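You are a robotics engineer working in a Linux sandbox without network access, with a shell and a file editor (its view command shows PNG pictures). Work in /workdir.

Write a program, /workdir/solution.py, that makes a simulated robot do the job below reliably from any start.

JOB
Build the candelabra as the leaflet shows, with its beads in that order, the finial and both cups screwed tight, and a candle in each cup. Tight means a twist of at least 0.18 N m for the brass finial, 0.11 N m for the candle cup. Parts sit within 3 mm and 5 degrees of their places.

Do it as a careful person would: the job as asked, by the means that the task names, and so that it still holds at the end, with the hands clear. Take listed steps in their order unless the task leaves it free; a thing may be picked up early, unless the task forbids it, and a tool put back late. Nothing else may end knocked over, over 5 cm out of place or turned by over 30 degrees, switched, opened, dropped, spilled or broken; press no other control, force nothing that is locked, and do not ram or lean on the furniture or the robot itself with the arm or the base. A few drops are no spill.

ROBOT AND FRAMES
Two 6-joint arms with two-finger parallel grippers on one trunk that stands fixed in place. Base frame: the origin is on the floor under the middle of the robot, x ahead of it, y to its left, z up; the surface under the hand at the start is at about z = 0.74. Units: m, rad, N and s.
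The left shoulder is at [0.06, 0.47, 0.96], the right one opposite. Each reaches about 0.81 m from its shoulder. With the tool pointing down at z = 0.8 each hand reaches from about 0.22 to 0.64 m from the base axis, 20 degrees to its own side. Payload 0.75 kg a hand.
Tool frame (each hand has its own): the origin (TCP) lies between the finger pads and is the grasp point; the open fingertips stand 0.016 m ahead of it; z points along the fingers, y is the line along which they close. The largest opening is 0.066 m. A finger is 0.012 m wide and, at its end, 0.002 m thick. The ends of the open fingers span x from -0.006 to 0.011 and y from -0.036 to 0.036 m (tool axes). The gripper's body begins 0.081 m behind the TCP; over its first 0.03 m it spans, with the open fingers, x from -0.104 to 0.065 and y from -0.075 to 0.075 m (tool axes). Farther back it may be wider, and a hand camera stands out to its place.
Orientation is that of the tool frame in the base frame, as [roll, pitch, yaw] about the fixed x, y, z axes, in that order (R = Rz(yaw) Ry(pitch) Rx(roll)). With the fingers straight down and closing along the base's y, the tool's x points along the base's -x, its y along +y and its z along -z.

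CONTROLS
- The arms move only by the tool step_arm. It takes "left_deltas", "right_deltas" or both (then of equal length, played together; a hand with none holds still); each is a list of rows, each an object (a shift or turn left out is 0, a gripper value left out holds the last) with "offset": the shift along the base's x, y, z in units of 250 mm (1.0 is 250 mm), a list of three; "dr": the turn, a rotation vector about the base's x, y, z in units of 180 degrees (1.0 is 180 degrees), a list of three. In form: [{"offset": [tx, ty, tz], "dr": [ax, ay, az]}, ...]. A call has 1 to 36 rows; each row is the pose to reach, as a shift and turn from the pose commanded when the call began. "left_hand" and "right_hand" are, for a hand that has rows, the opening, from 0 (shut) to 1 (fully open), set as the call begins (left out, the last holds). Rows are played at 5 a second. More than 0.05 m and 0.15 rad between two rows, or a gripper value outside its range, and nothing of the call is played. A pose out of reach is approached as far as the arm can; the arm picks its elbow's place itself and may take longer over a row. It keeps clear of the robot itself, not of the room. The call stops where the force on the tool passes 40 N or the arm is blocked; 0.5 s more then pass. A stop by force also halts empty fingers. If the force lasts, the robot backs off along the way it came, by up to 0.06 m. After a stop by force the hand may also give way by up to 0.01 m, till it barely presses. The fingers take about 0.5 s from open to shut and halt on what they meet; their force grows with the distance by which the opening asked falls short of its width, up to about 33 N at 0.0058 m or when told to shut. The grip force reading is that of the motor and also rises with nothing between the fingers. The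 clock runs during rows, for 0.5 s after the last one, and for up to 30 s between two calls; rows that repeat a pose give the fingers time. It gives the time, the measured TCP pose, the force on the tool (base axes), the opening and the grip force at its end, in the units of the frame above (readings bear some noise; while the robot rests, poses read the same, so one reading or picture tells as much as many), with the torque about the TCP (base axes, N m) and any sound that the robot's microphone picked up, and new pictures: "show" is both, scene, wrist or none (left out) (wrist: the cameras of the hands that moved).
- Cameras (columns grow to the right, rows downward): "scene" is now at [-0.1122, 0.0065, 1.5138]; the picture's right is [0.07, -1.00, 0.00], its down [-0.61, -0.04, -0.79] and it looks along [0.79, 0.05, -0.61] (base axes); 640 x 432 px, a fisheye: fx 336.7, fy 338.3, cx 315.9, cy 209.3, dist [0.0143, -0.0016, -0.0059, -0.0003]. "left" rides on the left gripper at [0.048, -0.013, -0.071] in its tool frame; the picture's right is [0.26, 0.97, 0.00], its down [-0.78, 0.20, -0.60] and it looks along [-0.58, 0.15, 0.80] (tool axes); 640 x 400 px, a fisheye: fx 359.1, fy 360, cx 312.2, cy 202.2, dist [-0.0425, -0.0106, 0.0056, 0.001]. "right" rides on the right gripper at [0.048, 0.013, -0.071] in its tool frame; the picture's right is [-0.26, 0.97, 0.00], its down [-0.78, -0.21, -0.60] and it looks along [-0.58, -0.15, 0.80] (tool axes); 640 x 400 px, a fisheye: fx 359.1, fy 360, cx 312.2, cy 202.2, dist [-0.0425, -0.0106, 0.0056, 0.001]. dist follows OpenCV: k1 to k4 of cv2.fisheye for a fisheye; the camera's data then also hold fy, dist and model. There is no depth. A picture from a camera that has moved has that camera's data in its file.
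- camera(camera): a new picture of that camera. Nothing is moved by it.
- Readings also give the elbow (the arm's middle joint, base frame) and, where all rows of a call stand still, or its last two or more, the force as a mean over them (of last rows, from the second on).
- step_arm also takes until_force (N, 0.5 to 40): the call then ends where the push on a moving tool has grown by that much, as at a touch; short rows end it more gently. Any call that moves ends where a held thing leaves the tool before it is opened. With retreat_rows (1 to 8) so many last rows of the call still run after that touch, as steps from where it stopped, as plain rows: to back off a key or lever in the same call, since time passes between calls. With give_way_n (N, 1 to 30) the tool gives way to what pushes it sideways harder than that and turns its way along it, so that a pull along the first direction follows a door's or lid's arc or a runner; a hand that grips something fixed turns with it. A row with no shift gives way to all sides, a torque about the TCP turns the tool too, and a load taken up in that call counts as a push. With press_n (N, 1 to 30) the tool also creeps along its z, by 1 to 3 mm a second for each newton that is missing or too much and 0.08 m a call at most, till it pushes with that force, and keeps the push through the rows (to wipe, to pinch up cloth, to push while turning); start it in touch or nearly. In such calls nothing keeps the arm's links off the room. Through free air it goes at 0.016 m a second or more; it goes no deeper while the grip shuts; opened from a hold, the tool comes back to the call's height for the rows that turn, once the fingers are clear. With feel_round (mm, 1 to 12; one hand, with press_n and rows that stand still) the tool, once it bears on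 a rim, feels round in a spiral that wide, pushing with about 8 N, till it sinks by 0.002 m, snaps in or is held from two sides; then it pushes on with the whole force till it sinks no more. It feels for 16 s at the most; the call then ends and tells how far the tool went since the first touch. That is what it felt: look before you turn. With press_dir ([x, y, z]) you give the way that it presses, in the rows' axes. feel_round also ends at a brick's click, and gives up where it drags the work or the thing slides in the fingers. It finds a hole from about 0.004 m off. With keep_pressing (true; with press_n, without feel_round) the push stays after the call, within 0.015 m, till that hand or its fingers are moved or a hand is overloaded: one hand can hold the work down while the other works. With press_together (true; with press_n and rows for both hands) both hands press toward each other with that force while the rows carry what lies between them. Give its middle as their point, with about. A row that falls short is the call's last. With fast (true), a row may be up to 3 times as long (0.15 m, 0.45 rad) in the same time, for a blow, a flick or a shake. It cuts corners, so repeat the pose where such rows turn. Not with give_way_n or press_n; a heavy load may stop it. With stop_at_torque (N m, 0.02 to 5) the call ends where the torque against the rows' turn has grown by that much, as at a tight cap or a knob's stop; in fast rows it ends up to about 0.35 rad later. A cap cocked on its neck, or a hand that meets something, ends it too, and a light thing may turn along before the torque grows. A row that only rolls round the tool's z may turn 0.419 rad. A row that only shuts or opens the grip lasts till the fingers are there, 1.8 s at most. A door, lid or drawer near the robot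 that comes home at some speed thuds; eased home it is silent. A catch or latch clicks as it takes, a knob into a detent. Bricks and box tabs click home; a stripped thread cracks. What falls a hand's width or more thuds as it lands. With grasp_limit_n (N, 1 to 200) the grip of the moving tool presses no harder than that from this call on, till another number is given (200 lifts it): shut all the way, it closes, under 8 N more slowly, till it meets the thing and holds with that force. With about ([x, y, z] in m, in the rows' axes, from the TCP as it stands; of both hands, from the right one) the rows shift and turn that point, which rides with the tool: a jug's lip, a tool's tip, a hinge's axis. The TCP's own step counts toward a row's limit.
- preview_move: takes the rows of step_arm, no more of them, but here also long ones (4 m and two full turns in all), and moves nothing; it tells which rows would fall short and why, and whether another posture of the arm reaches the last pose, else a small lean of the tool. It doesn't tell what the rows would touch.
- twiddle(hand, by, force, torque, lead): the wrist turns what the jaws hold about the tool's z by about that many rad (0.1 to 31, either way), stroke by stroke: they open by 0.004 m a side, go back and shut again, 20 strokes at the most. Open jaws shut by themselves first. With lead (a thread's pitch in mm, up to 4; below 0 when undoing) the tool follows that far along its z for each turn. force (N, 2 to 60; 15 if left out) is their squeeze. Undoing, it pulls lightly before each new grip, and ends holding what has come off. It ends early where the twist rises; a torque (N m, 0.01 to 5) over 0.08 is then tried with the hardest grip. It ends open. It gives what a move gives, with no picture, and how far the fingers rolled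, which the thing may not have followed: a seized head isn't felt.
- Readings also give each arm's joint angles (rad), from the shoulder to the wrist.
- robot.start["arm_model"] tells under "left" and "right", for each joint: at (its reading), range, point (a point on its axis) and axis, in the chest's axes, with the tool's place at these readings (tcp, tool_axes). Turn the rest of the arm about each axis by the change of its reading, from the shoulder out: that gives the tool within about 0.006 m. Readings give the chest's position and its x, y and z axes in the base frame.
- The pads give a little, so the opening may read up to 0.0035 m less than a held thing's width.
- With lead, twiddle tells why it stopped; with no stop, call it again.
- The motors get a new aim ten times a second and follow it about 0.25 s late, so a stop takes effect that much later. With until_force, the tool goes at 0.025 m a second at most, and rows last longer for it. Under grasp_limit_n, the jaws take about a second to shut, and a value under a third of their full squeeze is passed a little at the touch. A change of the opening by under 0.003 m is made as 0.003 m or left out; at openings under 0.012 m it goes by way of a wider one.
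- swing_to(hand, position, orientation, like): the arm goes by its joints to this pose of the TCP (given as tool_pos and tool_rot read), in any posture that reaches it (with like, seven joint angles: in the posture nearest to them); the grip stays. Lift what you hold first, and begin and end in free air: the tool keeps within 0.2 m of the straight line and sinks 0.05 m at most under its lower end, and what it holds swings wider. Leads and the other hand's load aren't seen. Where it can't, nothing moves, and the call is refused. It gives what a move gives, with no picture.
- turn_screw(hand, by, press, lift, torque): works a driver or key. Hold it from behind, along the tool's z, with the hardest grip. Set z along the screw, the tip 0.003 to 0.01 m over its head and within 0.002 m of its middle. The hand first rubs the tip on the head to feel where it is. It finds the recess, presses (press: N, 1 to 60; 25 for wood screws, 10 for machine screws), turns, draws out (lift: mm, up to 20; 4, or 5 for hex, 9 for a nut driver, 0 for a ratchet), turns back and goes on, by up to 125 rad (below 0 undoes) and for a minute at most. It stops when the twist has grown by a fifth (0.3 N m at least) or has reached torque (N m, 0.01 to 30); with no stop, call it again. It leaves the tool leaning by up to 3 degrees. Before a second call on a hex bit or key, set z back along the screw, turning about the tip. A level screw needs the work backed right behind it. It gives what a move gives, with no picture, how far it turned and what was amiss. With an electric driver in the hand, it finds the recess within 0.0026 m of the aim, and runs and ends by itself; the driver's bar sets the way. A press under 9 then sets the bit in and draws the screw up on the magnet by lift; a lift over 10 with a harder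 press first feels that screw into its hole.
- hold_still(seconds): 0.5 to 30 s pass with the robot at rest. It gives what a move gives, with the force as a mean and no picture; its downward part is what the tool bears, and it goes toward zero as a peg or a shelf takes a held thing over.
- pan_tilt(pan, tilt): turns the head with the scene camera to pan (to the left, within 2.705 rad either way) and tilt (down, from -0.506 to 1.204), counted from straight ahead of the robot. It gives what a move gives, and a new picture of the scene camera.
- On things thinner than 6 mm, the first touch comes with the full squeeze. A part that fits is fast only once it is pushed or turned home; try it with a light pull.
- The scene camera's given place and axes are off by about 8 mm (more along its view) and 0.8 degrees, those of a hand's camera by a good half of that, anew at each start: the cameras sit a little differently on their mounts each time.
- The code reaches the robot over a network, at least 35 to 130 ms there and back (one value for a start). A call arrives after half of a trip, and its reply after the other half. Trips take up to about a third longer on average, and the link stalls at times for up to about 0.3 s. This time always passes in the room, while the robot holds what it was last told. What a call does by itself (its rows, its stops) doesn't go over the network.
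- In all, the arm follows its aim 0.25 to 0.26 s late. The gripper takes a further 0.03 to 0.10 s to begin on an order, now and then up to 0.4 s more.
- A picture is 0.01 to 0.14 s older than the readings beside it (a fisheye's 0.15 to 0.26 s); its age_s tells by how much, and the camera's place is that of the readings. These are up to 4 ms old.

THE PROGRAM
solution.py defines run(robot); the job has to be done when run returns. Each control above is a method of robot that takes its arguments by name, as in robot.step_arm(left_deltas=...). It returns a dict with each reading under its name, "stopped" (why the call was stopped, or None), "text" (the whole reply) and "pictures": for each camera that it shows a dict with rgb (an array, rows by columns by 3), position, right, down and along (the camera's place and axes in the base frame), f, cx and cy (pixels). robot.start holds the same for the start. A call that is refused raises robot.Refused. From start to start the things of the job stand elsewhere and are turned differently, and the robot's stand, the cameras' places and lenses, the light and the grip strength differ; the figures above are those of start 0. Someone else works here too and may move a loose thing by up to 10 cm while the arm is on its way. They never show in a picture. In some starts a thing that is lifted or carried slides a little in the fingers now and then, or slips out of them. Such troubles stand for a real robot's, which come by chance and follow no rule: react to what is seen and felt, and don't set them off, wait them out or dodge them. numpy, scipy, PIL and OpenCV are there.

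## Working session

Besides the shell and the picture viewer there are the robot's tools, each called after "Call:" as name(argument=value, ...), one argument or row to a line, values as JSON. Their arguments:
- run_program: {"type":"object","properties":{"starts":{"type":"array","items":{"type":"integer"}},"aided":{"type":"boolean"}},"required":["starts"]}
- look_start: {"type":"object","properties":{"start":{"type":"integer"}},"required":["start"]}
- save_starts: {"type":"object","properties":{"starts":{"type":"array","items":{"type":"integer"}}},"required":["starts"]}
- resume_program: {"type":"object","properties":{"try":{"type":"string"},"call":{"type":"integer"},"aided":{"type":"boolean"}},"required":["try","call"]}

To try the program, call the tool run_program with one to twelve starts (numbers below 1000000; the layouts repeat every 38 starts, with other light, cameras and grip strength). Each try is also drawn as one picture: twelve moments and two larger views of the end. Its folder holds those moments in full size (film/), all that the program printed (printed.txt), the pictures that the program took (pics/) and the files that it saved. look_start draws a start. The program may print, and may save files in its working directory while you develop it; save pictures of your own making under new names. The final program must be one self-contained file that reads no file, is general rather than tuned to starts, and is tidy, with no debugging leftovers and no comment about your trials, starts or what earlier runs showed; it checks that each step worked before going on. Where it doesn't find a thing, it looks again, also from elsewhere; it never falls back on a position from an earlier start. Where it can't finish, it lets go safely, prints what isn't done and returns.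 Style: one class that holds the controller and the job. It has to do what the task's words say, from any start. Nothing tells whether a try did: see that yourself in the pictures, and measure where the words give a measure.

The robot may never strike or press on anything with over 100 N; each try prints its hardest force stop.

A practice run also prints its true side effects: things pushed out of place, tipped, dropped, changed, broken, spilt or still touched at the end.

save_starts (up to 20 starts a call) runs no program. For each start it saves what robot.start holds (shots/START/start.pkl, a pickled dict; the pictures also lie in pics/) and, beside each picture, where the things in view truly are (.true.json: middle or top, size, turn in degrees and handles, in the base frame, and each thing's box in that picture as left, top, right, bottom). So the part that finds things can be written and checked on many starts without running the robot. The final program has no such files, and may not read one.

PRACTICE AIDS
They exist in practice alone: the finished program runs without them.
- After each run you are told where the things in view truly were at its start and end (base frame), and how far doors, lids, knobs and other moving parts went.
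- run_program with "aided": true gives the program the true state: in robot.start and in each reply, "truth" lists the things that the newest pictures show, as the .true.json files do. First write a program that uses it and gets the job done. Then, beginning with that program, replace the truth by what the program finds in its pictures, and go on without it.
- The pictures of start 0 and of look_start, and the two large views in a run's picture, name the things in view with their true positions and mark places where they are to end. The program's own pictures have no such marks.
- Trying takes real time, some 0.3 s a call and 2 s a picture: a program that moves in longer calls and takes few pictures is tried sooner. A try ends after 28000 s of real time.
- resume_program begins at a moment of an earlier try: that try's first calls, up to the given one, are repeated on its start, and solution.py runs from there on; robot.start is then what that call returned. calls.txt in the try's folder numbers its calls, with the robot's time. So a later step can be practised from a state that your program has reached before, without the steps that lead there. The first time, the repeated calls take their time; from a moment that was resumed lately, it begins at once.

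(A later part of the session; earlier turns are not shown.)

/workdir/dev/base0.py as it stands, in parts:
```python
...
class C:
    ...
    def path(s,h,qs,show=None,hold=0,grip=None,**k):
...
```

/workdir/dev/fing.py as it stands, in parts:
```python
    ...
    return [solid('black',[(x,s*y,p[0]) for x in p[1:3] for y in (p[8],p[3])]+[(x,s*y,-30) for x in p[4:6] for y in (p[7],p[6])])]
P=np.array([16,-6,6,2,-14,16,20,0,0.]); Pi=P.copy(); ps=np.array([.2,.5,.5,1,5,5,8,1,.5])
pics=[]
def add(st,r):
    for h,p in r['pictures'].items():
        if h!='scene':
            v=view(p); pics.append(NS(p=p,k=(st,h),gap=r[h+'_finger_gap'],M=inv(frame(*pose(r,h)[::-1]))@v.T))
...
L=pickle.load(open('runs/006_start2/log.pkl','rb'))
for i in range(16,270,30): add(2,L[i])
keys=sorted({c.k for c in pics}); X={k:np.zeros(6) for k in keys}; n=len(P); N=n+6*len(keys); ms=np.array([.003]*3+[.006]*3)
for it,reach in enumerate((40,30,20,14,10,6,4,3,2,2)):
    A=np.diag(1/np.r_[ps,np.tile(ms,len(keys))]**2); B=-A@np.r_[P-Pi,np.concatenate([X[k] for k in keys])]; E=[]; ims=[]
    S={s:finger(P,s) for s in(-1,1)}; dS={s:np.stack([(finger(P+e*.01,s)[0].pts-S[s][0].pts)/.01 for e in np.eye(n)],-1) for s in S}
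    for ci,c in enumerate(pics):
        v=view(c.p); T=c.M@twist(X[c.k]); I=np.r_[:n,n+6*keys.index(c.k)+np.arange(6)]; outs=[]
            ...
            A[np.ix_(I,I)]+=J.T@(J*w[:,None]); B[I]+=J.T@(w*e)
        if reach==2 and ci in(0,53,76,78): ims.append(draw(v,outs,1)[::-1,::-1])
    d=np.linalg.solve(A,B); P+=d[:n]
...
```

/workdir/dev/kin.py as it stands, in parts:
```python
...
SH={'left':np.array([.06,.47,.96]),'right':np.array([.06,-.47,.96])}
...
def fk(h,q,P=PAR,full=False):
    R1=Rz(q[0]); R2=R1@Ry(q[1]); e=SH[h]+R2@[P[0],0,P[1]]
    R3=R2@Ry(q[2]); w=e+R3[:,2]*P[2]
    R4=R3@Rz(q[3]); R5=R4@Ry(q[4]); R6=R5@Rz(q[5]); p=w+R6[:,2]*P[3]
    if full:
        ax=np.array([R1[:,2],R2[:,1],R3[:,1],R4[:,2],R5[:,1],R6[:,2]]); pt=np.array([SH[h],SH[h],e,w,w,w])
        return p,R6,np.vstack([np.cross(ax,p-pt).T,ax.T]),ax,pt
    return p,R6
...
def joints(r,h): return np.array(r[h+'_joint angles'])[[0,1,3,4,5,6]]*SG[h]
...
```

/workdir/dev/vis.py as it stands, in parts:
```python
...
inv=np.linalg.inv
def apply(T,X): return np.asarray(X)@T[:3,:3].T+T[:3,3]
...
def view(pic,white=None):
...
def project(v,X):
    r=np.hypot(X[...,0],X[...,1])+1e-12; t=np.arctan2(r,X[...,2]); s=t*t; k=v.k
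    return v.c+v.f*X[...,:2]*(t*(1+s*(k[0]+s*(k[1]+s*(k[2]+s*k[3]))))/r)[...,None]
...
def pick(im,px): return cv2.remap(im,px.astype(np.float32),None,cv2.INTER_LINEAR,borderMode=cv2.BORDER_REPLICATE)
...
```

View /workdir/view/a.png

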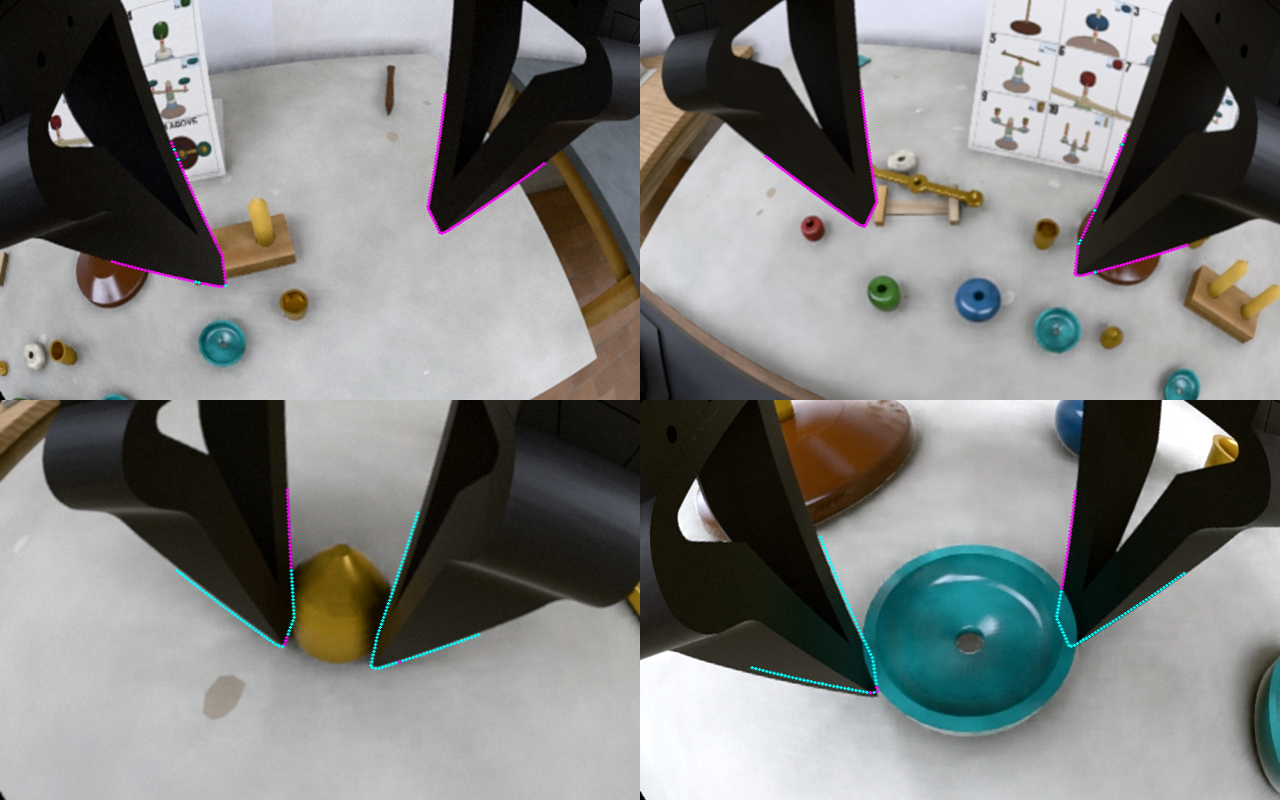

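```bash
cd /workdir && python3 - <<'E'
s=open('dev/fing.py').read()
s=s.replace("for i in range(16,270,30): add(2,L[i])","")
s=s.replace("ps=np.array([.2,.5,.5,1,5,5,8,1,.5])","ps=np.array([3,3,3,2,8,8,8,.3,.5])")
s=s.replace("E=[]; ims=[]","""E=[]; ims=[]
    for k,m in {(2,'left'):[2.4,-1.8,-3.3],(2,'right'):[2.2,1.9,.2],(3,'left'):[1.7,-.2,-2.1],(13,'left'):[0,-4.9,.6],(26,'left'):[2.2,-3.2,-10.5]}.items():
        I=n+6*keys.index(k)+np.arange(3); A[I,I]+=1e7; B[I]+=1e7*(np.array(m)/1e3-X[k][:3])""")
s=s.replace("(40,30,20,14,10,6,4,3,2,2)","(40,30,20,14,10,6,4,3,3,3,2,2)")
open('dev/fing.py','w').write(s)
E
python3 dev/fing.py | tail -11
```

```text
[  9.27   2.29  11.62  -0.76 -11.17  19.64  15.67   1.11  -2.45] 0.14356240034103396
[  9.27   2.28  11.62  -0.76 -11.16  19.64  15.67   1.11  -2.45] 0.13782121390104296
left [ 0.94  0.68 -2.5  -0.45  1.17 -0.43] [2.36 2.56 3.91 2.9  3.01 5.12]
[[0.25581, -0.77566, -0.57699, 0.0482], [0.96673, 0.20534, 0.15256, -0.01276], [0.00015, -0.59682, 0.80238, -0.07068]] [-0.5438, -0.4188, 1.2644] [0.81 0.67 0.4 ]
right [-0.72  0.4  -0.43  0.38 -0.29  2.06] [2.36 2.24 5.45 2.48 2.17 3.74]
[[-0.25602, -0.77571, -0.57682, 0.04807], [0.96667, -0.20532, -0.15294, 0.01283], [0.0002, -0.59675, 0.80243, -0.07149]] [-0.4481, -0.5826, 1.7592] [0.86 1.   0.29]
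(2, 'left') [ 2.35 -1.9  -2.76  3.17 -3.45  4.54]
(2, 'right') [ 1.76  1.44  0.64  5.85 -9.06  2.87]
(3, 'left') [ 1.94  0.08 -1.96 -4.12  8.04 -7.16]
(13, 'left') [ 0.45 -4.61  0.71 -5.   12.77  3.84]
(26, 'left') [  2.23  -3.11 -10.12  -4.39  -0.45   3.08]Traceback (most recent call last):
  File "/workdir/dev/fing.py", line 38, in <module>
    cv2.imwrite('view/a.png',np.vstack([np.hstack(ims[i:i+2]) for i in range(0,4,2)]))
                                        ~~~~~~~~~^^^^^^^^^^^^
    return _nx.concatenate(arrs, 1, dtype=dtype, casting=casting)
           ~~~~~~~~~~~~~~~^^^^^^^^^^^^^^^^^^^^^^^^^^^^^^^^^^^^^^^
ValueError: need at least one array to concatenate
```

```bash
cd /workdir && sed -i 's/ps=np.array(\[3,3,3,2,8,8,8,.3,.5\])/ps=np.array([.02,1,1,.5,8,8,8,1,.2])/; s/in(0,53,76,78)/in(0,53,10,21)/' dev/fing.py && python3 dev/fing.py | tail -10 | grep -v '^\[\['
```

```text
[ 16.    -1.85   8.24   1.87 -17.61  17.68  20.97   4.21   0.01] 0.13763474822044375
left [ 0.02  0.69 -2.4  -0.35  0.2  -0.41] [2.57 2.71 4.21 3.22 2.97 5.24]
right [ 0.26  0.42 -0.22  0.34  0.36  2.14] [2.5  2.4  5.88 2.77 1.92 3.77]
(2, 'left') [ 2.15 -1.95 -2.74  4.05 -9.16  4.42]
(2, 'right') [ 2.08  1.55  0.75  4.22 -1.16  3.81]
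(3, 'left') [ 1.7   0.13 -1.92 -3.38  0.98 -7.54]
(13, 'left') [ 0.18 -4.78  0.86 -2.26  4.92  4.15]
(26, 'left') [  2.01  -3.25 -10.44  -2.75  -6.46   3.48]
```

```bash
cd /workdir && cat > dev/fr.py <<'E'
import sys; sys.path.insert(0,'dev')
from kin import *
import pickle
np.set_printoptions(precision=1,suppress=True,linewidth=190)
def torque(h,q):
    p,R,_,ax,pt=fk(h,q,full=True)
    ms=[(0.8,(pt[1]+pt[2])/2,2),(0.9,(pt[2]+pt[3])/2,3),(0.8,pt[3]+R[:,2]*.08,6)]
    return sum(np.array([ax[j]@np.cross(x-pt[j],[0,0,-9.8*m])*(j<n) for j in range(6)]) for m,x,n in ms)
for run in ('006_start2','007_start3','007_start13','007_start26'):
    L=[r for r in pickle.load(open(f'runs/{run}/log.pkl','rb'))[5:275] if 'time_s' in r]
    for h in SH:
        D=[(joints(b,h)-b['cmd'][h],joints(b,h)-joints(a,h),torque(h,joints(b,h)),bool(b['pictures'])) for a,b in zip(L,L[1:]) if b[h+'_tool_pos'][2]>.79]
        E,dq,tau,pic=map(np.array,zip(*D))
        if (abs(dq[:,1])>.03).sum()<30: continue
        print(run,h,end=' ')
        for j in range(6):
            k=abs(dq[:,j])>.03; s=np.sign(dq[k,j]); A=np.c_[s,tau[k,j],s*abs(tau[k,j])] if j in(1,2,4) else s[:,None]
            x=np.linalg.lstsq(A,E[k,j],rcond=None)[0]; print(j,x*1e3,'%.1f'%(np.median(abs(E[k,j]-A@x))*1480),end=' | ')
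        print()
E
python3 dev/fr.py; python3 - <<'E'
import cv2,numpy as np,json,sys,pickle
sys.path.insert(0,'/workdir/dev')
from shapes import *
ims=[]
for s in range(38):
    d=pickle.load(open(f'/workdir/shots/{s}/start.pkl','rb')); v=view(d['pictures']['scene'])
    y,z=np.meshgrid(np.linspace(.45,-.4,240),np.linspace(1.08,.66,120)); X=np.stack([.74+0*y,y,z],-1)
    ims.append(pick(d['pictures']['scene']['rgb'],project(v,apply(inv(v.T),X)))[...,::-1])
ims+=[ims[0]*0]*2
cv2.imwrite('/workdir/view/a.png',np.vstack([np.hstack(ims[i:i+8]) for i in range(0,40,8)]))
E
```

```text
006_start2 left 0 [-2.9] 4.2 | 1 [-12.    3.2  -1. ] 6.6 | 2 [-10.1   2.3  -0.8] 8.6 | 3 [-3.7] 2.2 | 4 [-7.6 49.8 32.9] 5.9 | 5 [-5.6] 4.6 | 
006_start2 right 0 [-3.] 4.3 | 1 [-20.    2.8   0.4] 8.8 | 2 [ 3.7  2.4 -4.1] 9.5 | 3 [-5.1] 2.5 | 4 [ -8.9 117.1 118.8] 4.7 | 5 [-4.4] 3.6 | 
007_start3 left 0 [-4.1] 3.1 | 1 [-14.4   3.1  -0.5] 4.4 | 2 [ 1.6  1.9 -3.5] 4.7 | 3 [-4.7] 5.1 | 4 [-5.  13.1 -8.7] 4.3 | 5 [-5.2] 5.0 | 
007_start13 left 0 [-3.7] 3.1 | 1 [-14.3   3.1  -0.8] 4.9 | 2 [ 3.2  2.3 -3.7] 6.1 | 3 [-5.4] 9.1 | 4 [-7.2  0.8  5.4] 5.1 | 5 [-5.3] 7.2 | 
007_start26 left 0 [-3.8] 2.8 | 1 [-10.4   3.1  -1.5] 5.3 | 2 [ 7.1  1.9 -4.5] 7.2 | 3 [-6.2] 7.6 | 4 [-5.5 13.4  0.1] 6.6 | 5 [-5.9] 6.8 | 
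```

View /workdir/view/a.png

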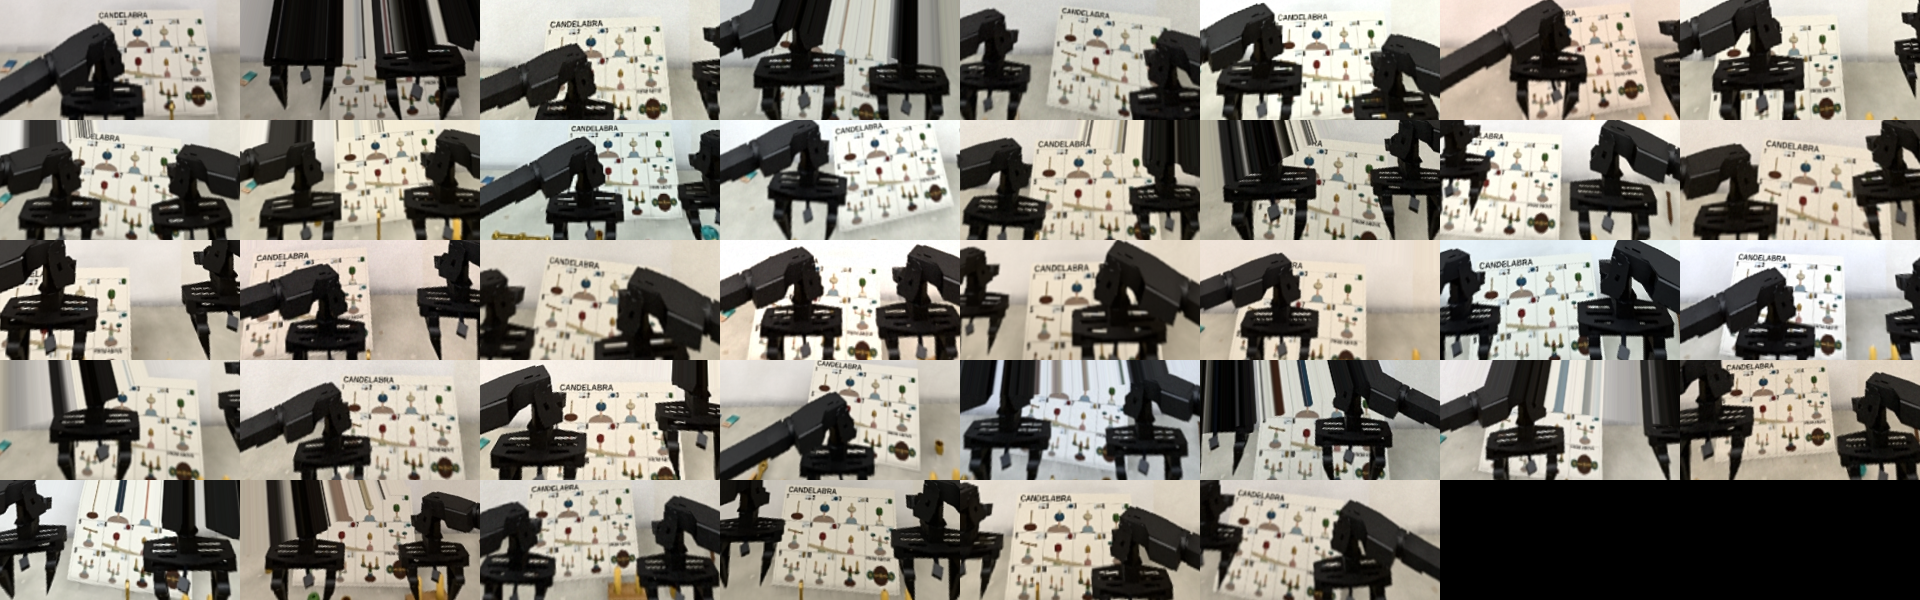

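```bash
cd /workdir; ls; ls dev runs; wc -l dev/*.py; cat dev/kin.py; cat dev/base0.py
```

```text
dev
pics
runs
shots
solution.py
start0
view
dev:
ba.pkl
ba.py
base0.py
col.py
err.py
fing.py
fr.py
kin.py
list.py
mont.py
shape.json
shape_new.json
shapes.py
t1.py
t2.py
vis.py

runs:
003_start2
004_start2
005_start2
006_start2
007_start13
007_start20
007_start26
007_start3
007_start5
   53 dev/ba.py
   47 dev/base0.py
   41 dev/col.py
   26 dev/err.py
   38 dev/fing.py
   19 dev/fr.py
   27 dev/kin.py
   14 dev/list.py
   17 dev/mont.py
   45 dev/shapes.py
   33 dev/t1.py
   13 dev/t2.py
  116 dev/vis.py
  489 total
import numpy as np
from scipy.spatial.transform import Rotation as Rot
SH={'left':np.array([.06,.47,.96]),'right':np.array([.06,-.47,.96])}
SG={'left':np.array([-1,1,1,-1,1,-1.]),'right':np.ones(6)}
DOWN=np.diag([-1.,1,-1])
def Rz(a): c,s=np.cos(a),np.sin(a); return np.array([[c,-s,0],[s,c,0],[0,0,1]])
def Ry(a): c,s=np.cos(a),np.sin(a); return np.array([[c,0,s],[0,1,0],[-s,0,c]])
PAR=[0.0595,0.3,0.3,0.1998]
def fk(h,q,P=PAR,full=False):
    R1=Rz(q[0]); R2=R1@Ry(q[1]); e=SH[h]+R2@[P[0],0,P[1]]
    R3=R2@Ry(q[2]); w=e+R3[:,2]*P[2]
    R4=R3@Rz(q[3]); R5=R4@Ry(q[4]); R6=R5@Rz(q[5]); p=w+R6[:,2]*P[3]
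    if full:
        ax=np.array([R1[:,2],R2[:,1],R3[:,1],R4[:,2],R5[:,1],R6[:,2]]); pt=np.array([SH[h],SH[h],e,w,w,w])
        return p,R6,np.vstack([np.cross(ax,p-pt).T,ax.T]),ax,pt
    return p,R6
def ik(h,p,R,P=PAR):
    w=p-R[:,2]*P[3]-SH[h]; q1=np.arctan2(w[1],w[0]); r=np.hypot(w[0],w[1]); d=np.linalg.norm(w)
    a=np.hypot(P[0],P[1]); o=np.arctan2(P[0],P[1]); c=(d*d-a*a-P[2]**2)/(2*a*P[2])
    if abs(c)>1: return None
    b=np.arccos(c); q2=np.arctan2(r,w[2])-np.arctan2(P[2]*np.sin(b),a+P[2]*c)-o; q3=b+o
    M=(Rz(q1)@Ry(q2+q3)).T@R
    return np.array([q1,q2,q3,np.arctan2(M[1,2],M[0,2]),np.arccos(M[2,2]),np.arctan2(M[2,1],-M[2,0])])
def pose(r,h): return np.array(r[h+'_tool_pos']),Rot.from_euler('xyz',r[h+'_tool_rot']).as_matrix()
def joints(r,h): return np.array(r[h+'_joint angles'])[[0,1,3,4,5,6]]*SG[h]
def rv(R): return Rot.from_matrix(R).as_rotvec()
def ex(w): return Rot.from_rotvec(w).as_matrix()
import pickle
def ori(h,p,pitch=0,yaw=0):
    d=np.array(p)[:2]-SH[h][:2]
    return Rz(np.arctan2(d[1],d[0])+yaw)@Ry(-pitch)@DOWN
class C:
    def __init__(s,r):
        s.r=r; s.last=r.start; s.log=[r.start]; s.cmd={h:ik(h,*s.pose(h)) for h in SH}; s.quiet=False
    def pose(s,h): return pose(s.last,h)
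    def q(s,h): return ik(h,*s.pose(h))
    def do(s,name,**k):
        s.last=getattr(s.r,name)(**k); s.last['cmd']=dict(s.cmd); s.log.append(s.last); return s.last
    def sync(s,h):
        p,R=fk(h,s.cmd[h])
        s.do('swing_to',hand=h,position=list(p),orientation=list(Rot.from_matrix(R).as_euler('xyz')),like=list(s.last[h+'_joint angles']))
        print('sync',s.last['time_s'],np.round(s.q(h)-s.cmd[h],4),s.extra())
    def path(s,h,qs,show=None,hold=0,grip=None,**k):
        p0,R0=fk(h,s.cmd[h]); rows=[]
        for q in qs:
            p,R=fk(h,q); rows.append({'offset':list((p-p0)/.25),'dr':list(rv(R@R0.T)/np.pi)})
        if show: hold+=2; k['show']=show
        rows+=[rows[-1]]*hold
        if grip is not None: k[h+'_hand']=grip
        s.cmd[h]=np.array(qs[-1])
        s.do('step_arm',**{h+'_deltas':rows},**k)
        p1,R1=s.pose(h)
        if not s.quiet or s.extra() or grip is not None: print(len(s.log)-1,h,np.round(p,3),'err',np.round((p1-p)*1e3,1),np.round(rv(R1@R.T),3),'F',s.last[h+'_wrist_force'],'gap',s.last[h+'_finger_gap'],s.last[h+'_finger_force'],s.extra())
        assert not s.last['stopped'] and 'out of reach' not in s.last['text']
        return s.last
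    def go(s,h,p,R=None,step=0.04,joint=False,**k):
        p0,R0=fk(h,s.cmd[h])
        if R is None: R=R0
        if p is None: p=p0
        p=np.array(p,float); d=p-p0; w=rv(R@R0.T)
        n=int(max(np.linalg.norm(d)/step,np.linalg.norm(w)/0.12))+1
        if joint: qs=np.linspace(s.cmd[h],ik(h,p,R),n+2)[1:]
        else: qs=[ik(h,p0+d*t,ex(w*t)@R0) for t in np.linspace(0,1,n+1)[1:]]
        return s.path(h,qs,**k)
    def servo(s,h,p,R,n=2):
        s.go(h,p,R); q=ik(h,np.array(p),R)
        for i in range(n): s.path(h,[s.cmd[h]+q-s.q(h)])
    def extra(s):
        return [l for l in s.last['text'].split('\n') if not l.startswith(('time_s','left_','right_','chest','head pan','left joints allow','right joints allow','stops so far'))]
    def save(s): pickle.dump(s.log,open('log.pkl','wb'))
def run(robot):
    c=C(robot); c.quiet=True
    try: job(c,robot)
    finally: c.save()
```

```bash
cd /workdir; cat dev/vis.py; cat dev/shapes.py; cat dev/shape.json
```

```text
import cv2, numpy as np
from types import SimpleNamespace as NS
from scipy.spatial import ConvexHull
from scipy.spatial.transform import Rotation as Rot
from kin import *
HUES=dict(blue=(197,225,.25),teal=(168,196,.25),green=(75,135,.25),red=(-20,14,.3),brown=(5,35,.25),brass=(35,55,.4),wax=(38,52,.35),wood=(25,38,.3))
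def frame(R=np.eye(3),p=(0,0,0)):
    T=np.eye(4); T[:3,:3]=R; T[:3,3]=p; return T
inv=np.linalg.inv
def apply(T,X): return np.asarray(X)@T[:3,:3].T+T[:3,3]
def ramp(x,a,b): return np.clip((x-a)/(b-a),0,1)
def solid(colour,pts,coarse=None):
    pts=np.array(pts,float)/1000; c=pts.mean(0)
    faces=None if colour=='bore' else np.unique(ConvexHull(pts if coarse is None else np.array(coarse)/1000).equations.round(6),axis=0)
    return NS(colour=colour,pts=pts,centre=c,radius=np.linalg.norm(pts-c,axis=1).max(),faces=faces)
def turned(colour,profile,x=0):
    a=np.linspace(0,2*np.pi,72,endpoint=False)
    pts=np.vstack([np.c_[x+r*np.cos(a),r*np.sin(a),z+0*a] for r,z in profile])
    return solid(colour,pts,pts[::3])
def box(colour,xs,ys,zs): return solid(colour,[(x,y,z) for x in xs for y in ys for z in zs])
def view(pic,white=None):
    rgb=pic['rgb'].astype(np.float32)
    v=NS(f=np.array([pic['f'],pic['fy']]),c=np.array([pic['cx'],pic['cy']]),k=np.array(pic['dist']),masks={})
    R=Rot.from_matrix(np.c_[pic['right'],pic['down'],pic['along']]).as_matrix()
    v.T=frame(R,pic['position']); v.h,v.w=rgb.shape[:2]
    px=np.mgrid[2:v.w:4,2:v.h:4].reshape(2,-1).T; d=rays(v,px)@R.T; X=v.T[:3,3]+d*((0.74-v.T[2,3])/np.minimum(d[:,2:],-1e-6))
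    s=rgb[px[:,1],px[:,0]]; grey=(s.max(1)>60)&(s.min(1)>.7*s.max(1)); on=grey&(abs(X[:,0]-.5)<.3)&(abs(X[:,1])<.7)
    v.white=np.median(s[on if on.sum()>100 else grey],0)
    v.rgb=rgb/v.white; v.smooth=cv2.GaussianBlur(v.rgb,(0,0),0.7)
    v.hue,v.sat,v.val=cv2.split(cv2.cvtColor(v.smooth,cv2.COLOR_RGB2HSV)); v.hue=(v.hue+60)%360-60
    v.dark=(ramp(v.val,.3,.2)*ramp(v.sat*v.val,.10,.06)).astype(np.float32)
    return v
def mask(v,colour):
    if colour not in v.masks:
        if colour=='bore': m=ramp(v.val,.6,.05)
        elif colour=='black': m=v.dark
        elif colour=='cream': m=ramp(v.val,.3,.45)*ramp(v.sat,.45,.3)*ramp((v.smooth[...,0]-v.smooth[...,2])/(v.val+.01),.0,.07)
        else:
            a,b,s=HUES[colour]
            m=ramp(v.hue,a-2,a+2)*ramp(v.hue,b+2,b-2)*ramp(v.sat,s-.12,s+.12)*ramp(v.sat*v.val,.05,.1)
        v.masks[colour]=m.astype(np.float32)
    return v.masks[colour]
def project(v,X):
    r=np.hypot(X[...,0],X[...,1])+1e-12; t=np.arctan2(r,X[...,2]); s=t*t; k=v.k
    return v.c+v.f*X[...,:2]*(t*(1+s*(k[0]+s*(k[1]+s*(k[2]+s*k[3]))))/r)[...,None]
def rays(v,px):
    u=(px-v.c)/v.f; d=np.linalg.norm(u,axis=-1,keepdims=True)+1e-12; t=d; k=v.k
    for _ in range(5): s=t*t; t=d/(1+s*(k[0]+s*(k[1]+s*(k[2]+s*k[3]))))
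    return np.concatenate([u/d*np.sin(t),np.cos(t)],-1)
def pick(im,px): return cv2.remap(im,px.astype(np.float32),None,cv2.INTER_LINEAR,borderMode=cv2.BORDER_REPLICATE)
def rim(v,s,T,spacing=3):
    """outline of convex solid s with camera-from-solid T"""
    X=apply(T,s.pts); c=apply(T,s.centre); d=np.linalg.norm(c)
    if c[2]+s.radius<.3*d: return None
    z=c/d; x=np.cross([0,1,0],z); x/=np.linalg.norm(x); Y=X@np.c_[x,np.cross(z,x),z]
    if Y[:,2].min()<.003: return None
    i=cv2.convexHull((Y[:,:2]/Y[:,2:]*1000).astype(np.float32),returnPoints=False)[:,0]; i=np.r_[i,i[0]]
    n=np.linalg.norm(X[i],axis=1); arc=np.r_[0,np.cumsum(np.linalg.norm(np.diff(X[i]/n[:,None],axis=0),axis=1))]*v.f[0]
    m=int(np.clip(arc[-1]/spacing,16,160)); at=np.interp((np.arange(m)+.5)/m*arc[-1],arc,np.arange(len(i)))
    j=at.astype(int); t=at-j; t=(t*n[j]/(t*n[j]+(1-t)*n[j+1]))[:,None]
    a,b=X[i[j]],X[i[j+1]]; P=a+t*(b-a); px=project(v,P); tan=project(v,P+(b-a)*1e-3)-px
    tan/=np.linalg.norm(tan,axis=1,keepdims=True)+1e-15
    return NS(P=P,px=px,n=np.c_[tan[:,1],-tan[:,0]],i0=i[j],i1=i[j+1],t=t)
def keep(o,k):
    return NS(**{a:b[k] for a,b in vars(o).items()})
def outlines(v,things,wanted=None):
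    """things: list of (shape, camera-from-thing); gives (thing index, solid index, colour, samples)"""
    S=[(a,b,s,T,inv(T)) for a,(sh,T) in enumerate(things) for b,s in enumerate(sh)]
    C=np.array([apply(T,s.centre) for _,_,s,T,_ in S]); D=np.linalg.norm(C,axis=1); A=np.arcsin(np.minimum(np.array([x[2].radius for x in S])/D,1))
    near=np.arccos(np.clip((C/D[:,None])@(C/D[:,None]).T,-1,1))<A+A[:,None]+.01
    out=[]
    for m,(a,b,s,T,Ti) in enumerate(S):
        if wanted is not None and a not in wanted: continue
        if s.colour=='bore' and Ti[2,3]-s.centre[2]<.4*D[m]: continue
        o=rim(v,s,T)
        if o is None: continue
        ok=(o.px>3).all(1)&(o.px<[v.w-4,v.h-4]).all(1)
        for l in np.flatnonzero(near[m]):
            s2,U=S[l][2],S[l][4]
            if l==m or s2.faces is None or not ok.any(): continue
            den=(o.P@U[:3,:3].T)@s2.faces[:,:3].T+1e-12; num=-(s2.faces[:,:3]@U[:3,3]+s2.faces[:,3])
            t=(num+1.5*D[l]/v.f[0])/den; hit=np.where(den<0,t,-9).max(1)<np.where(den>0,t,9).min(1)
            if s2.colour!=s.colour: hit&=np.where(den<0,t,-9).max(1)<1-(.0015+4*D[l]/v.f[0])/D[m]
            ok&=~hit
        if ok.sum()>=3: out.append((a,b,s.colour,keep(o,ok)))
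    return out
def edges(v,colour,o,reach):
    """offset along the normal to the best edge, and its weight"""
    s=np.arange(-2*reach-6,2*reach+7)*.5; px=o.px[:,None]+o.n[:,None]*s[:,None]
    c,m,d=pick(v.smooth,px),pick(mask(v,colour),px),pick(v.dark,px)
    g=np.linalg.norm(c[:,6:-4]-c[:,4:-6],axis=2)
    inside,outside=np.maximum(m[:,:-12],m[:,2:-10]),np.minimum(m[:,12:],m[:,10:-2])
    like=np.clip(inside-outside,0,1)
    if colour=='cream': like=.7*like+.3*inside
    if colour=='bore': like=ramp(like,0,.3)
    else: like*=1-np.maximum(d[:,12:],d[:,9:-3])
    G=g[:,1:-1]; score=like*G/(G+(.03 if colour in('cream','bore') else .08))*(G>=g[:,2:])*(G>=g[:,:-2])
    r=np.arange(len(G)); k=(score*(1-.3*(s[6:-6]/reach)**2)).argmax(1)
    a,b,e=g[r,k],g[r,k+1],g[r,k+2]
    return s[6:-6][k]+.25*np.clip((e-a)/(2*b-a-e+1e-9),-1,1),ramp(score[r,k],.08,.35)
def slope(v,o):
    """pixels along the normal per metre of camera-frame shift"""
    return np.stack([((project(v,o.P+e*1e-6)-o.px)*o.n).sum(1) for e in np.eye(3)],1)*1e6
def best_shift(v,outs,reach,step=2):
    g=np.mgrid[-reach:reach+1:step,-reach:reach+1:step].reshape(2,-1).T; sc=0; n=0
    for _,_,colour,o in outs:
        m=mask(v,colour); p=o.px[::2,None]+g; e=o.n[::2,None]*2.5
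        sc=sc+(pick(m,p-e)-pick(m,p+e)).sum(0); n+=len(p)
    return g[sc.argmax()],sc.max()/n
def draw(v,outs,z=2,reach=3):
    im=cv2.resize(np.clip(v.rgb[...,::-1]*185,0,255).astype(np.uint8),None,fx=z,fy=z,interpolation=cv2.INTER_CUBIC)
    for _,_,c,o in outs:
        e,w=edges(v,c,o,reach)
        for p,ee,ww in zip(o.px,e,w):
            cv2.circle(im,tuple((((p+.5)*z-.5)*8).round().astype(int)),8,(255,0,255) if ww>.3 and abs(ee)<1 else (255,255,0),-1,cv2.LINE_AA,3)
    return im
from vis import *
import json,os
P0=dict(blue=[14,20,24,26,26.5,5.6],cream=[14,18,20.6,21.7,22,5.6],green=[12,15.5,18,19.5,20,5.6],red=[11,14,15.8,16.7,17,5.6],
 dish=[22,26.5,3,28],finial=[13,3,12.5,17,7,25,1.2],cup=[10,12,8,14,11,14.3,30,15.5,32.5],candle=[10,10.7,10.7,80,4,91],
 foot=[63.5,64,8,26,22,5,3.8],arm=[15,7,12,6,3,2.2],block=[65,30])
if os.path.exists('dev/shape.json'): P0.update(json.load(open('dev/shape.json')))
H=dict(blue=30,cream=16,green=38,red=24)
def make(n,p):
    if n in H:
        h=H[n]; t=[0,.06,.18,.34,.5]; pr=[(r,h*a) for r,a in zip(p,t)]; pr+=[(r,h-z) for r,z in pr[-2::-1]]
        return [turned(n,pr),turned('bore',[(p[5],h)])]
    if n=='dish': return [turned('teal',[(p[0],0),(p[1],p[2]),(p[3],12)])]
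    if n=='finial': return [turned('brass',[(p[0],0),(p[0],p[1])]),turned('brass',[(p[2],p[1]),(p[2],p[3]),(p[4],p[5]),(p[6],31)])]
    if n=='cup': return [turned('brass',[(p[0],0),(p[0],p[2])]),turned('brass',[(p[1],p[2]),(p[3],p[4]),(p[5],p[6])]),turned('brass',[(p[5],p[6]),(p[7],p[8]),(p[7],34)])]
    if n=='candle': return [turned('wax',[(p[0],0),(p[1],1.5),(p[2],p[3]),(p[4],p[5])])]
    if n=='foot': return [turned('brown',[(p[0],0),(p[1],p[2]),(p[3],p[4])]),turned('brass',[(p[5],p[4]),(p[5],155.8),(p[6],157)])]
    if n=='arm': return [turned('brass',[(p[0],0),(p[0],p[1])])]+[x for s in(-1,1) for x in(turned('brass',[(p[2],0),(p[2],p[1])],s*85),box('brass',(s*12,s*76),(-p[3],p[3]),(0,p[1])),turned('brass',[(p[4],p[1]),(p[4],20.2),(p[5],21)],s*85))]
    if n=='block': return [box('wood',(-p[0],p[0]),(-p[1],p[1]),(0,26))]
SHAPES={n:make(n,p) for n,p in P0.items()}
NAME={'candelabra foot':'foot','blue clay bead':'blue','cream clay bead':'cream','green clay bead':'green','red clay bead':'red','candelabra arm':'arm','drip dish':'dish','beeswax candle':'candle','brass finial':'finial','candle cup':'cup','candle block':'block'}
def truth_things(T):
    o=[]
    for t in T:
        if t['name'] in NAME: o.append((NAME[t['name']],frame(Rz(np.radians(t['yaw'])),[*t['centre'][:2],t['foot_top_z'][0]]),t))
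    return o
def twist(d): return frame(ex(d[3:]),d[:3])
def pnp(v,things,T0,sig=(.008,)*3+(.06,)*3,shift=40):
    """things: (shape, world pose). camera pose and information in the camera's frame"""
    T=T0.copy(); W=np.diag(1/np.array(sig)**2)
    get=lambda:outlines(v,[(s,inv(T)@U) for s,U in things])
    outs=get()
    if not outs: return None
    d,sc=best_shift(v,outs,shift); m=np.vstack([o[3].px for o in outs]).mean(0); a,b=rays(v,np.array([m,m+d]))
    T=T@frame(ex(np.cross(b,a)))
    for reach in (14,10,7,5,3,3,2):
        outs=get()
        if not outs: return None
        J=[];E=[];Wt=[]
        for _,_,c,o in outs:
            e,w=edges(v,c,o,reach); g=slope(v,o); J.append(-np.c_[g,np.cross(o.P,g)]); E.append(e); Wt.append(w)
        J,E,Wt=np.vstack(J),np.concatenate(E),np.concatenate(Wt); D=inv(T0)@T; x0=np.r_[D[:3,3],rv(D[:3,:3])]; d=np.zeros(6)
        for sc in (reach,reach/2,reach/3):
            w=Wt/(1+((E-J@d)/sc)**2)**2/4; A=J.T@(J*w[:,None]); d=np.linalg.solve(A+W,J.T@(w*E)-W@x0)
        T=T@twist(d)
    return T,A,((abs(E)<1)*Wt).sum()/len(E),get()
{"blue": [13.69, 20.5, 23.85, 25.79, 26.35, 5.94], "cream": [14.0, 18.58, 20.7, 21.82, 22.25, 5.53], "green": [13.74, 16.24, 18.09, 19.05, 19.44, 5.88], "red": [12.39, 14.64, 15.65, 16.22, 16.5, 5.84], "dish": [23.25, 25.76, 3.62, 28.01], "finial": [12.74, 3.0, 12.94, 16.67, 7.15, 25.27, 1.86], "cup": [11.16, 11.99, 8.01, 14.34, 10.42, 14.22, 30.05, 15.45, 33.34], "candle": [9.73, 11.02, 10.75, 87.71, 4.59, 97.52], "foot": [62.53, 62.5, 10.78, 25.52, 25.69, 4.8, 2.22], "arm": [14.96, 7.35, 11.93, 5.93, 2.9, 2.06], "block": [65.08, 30.09]}
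```

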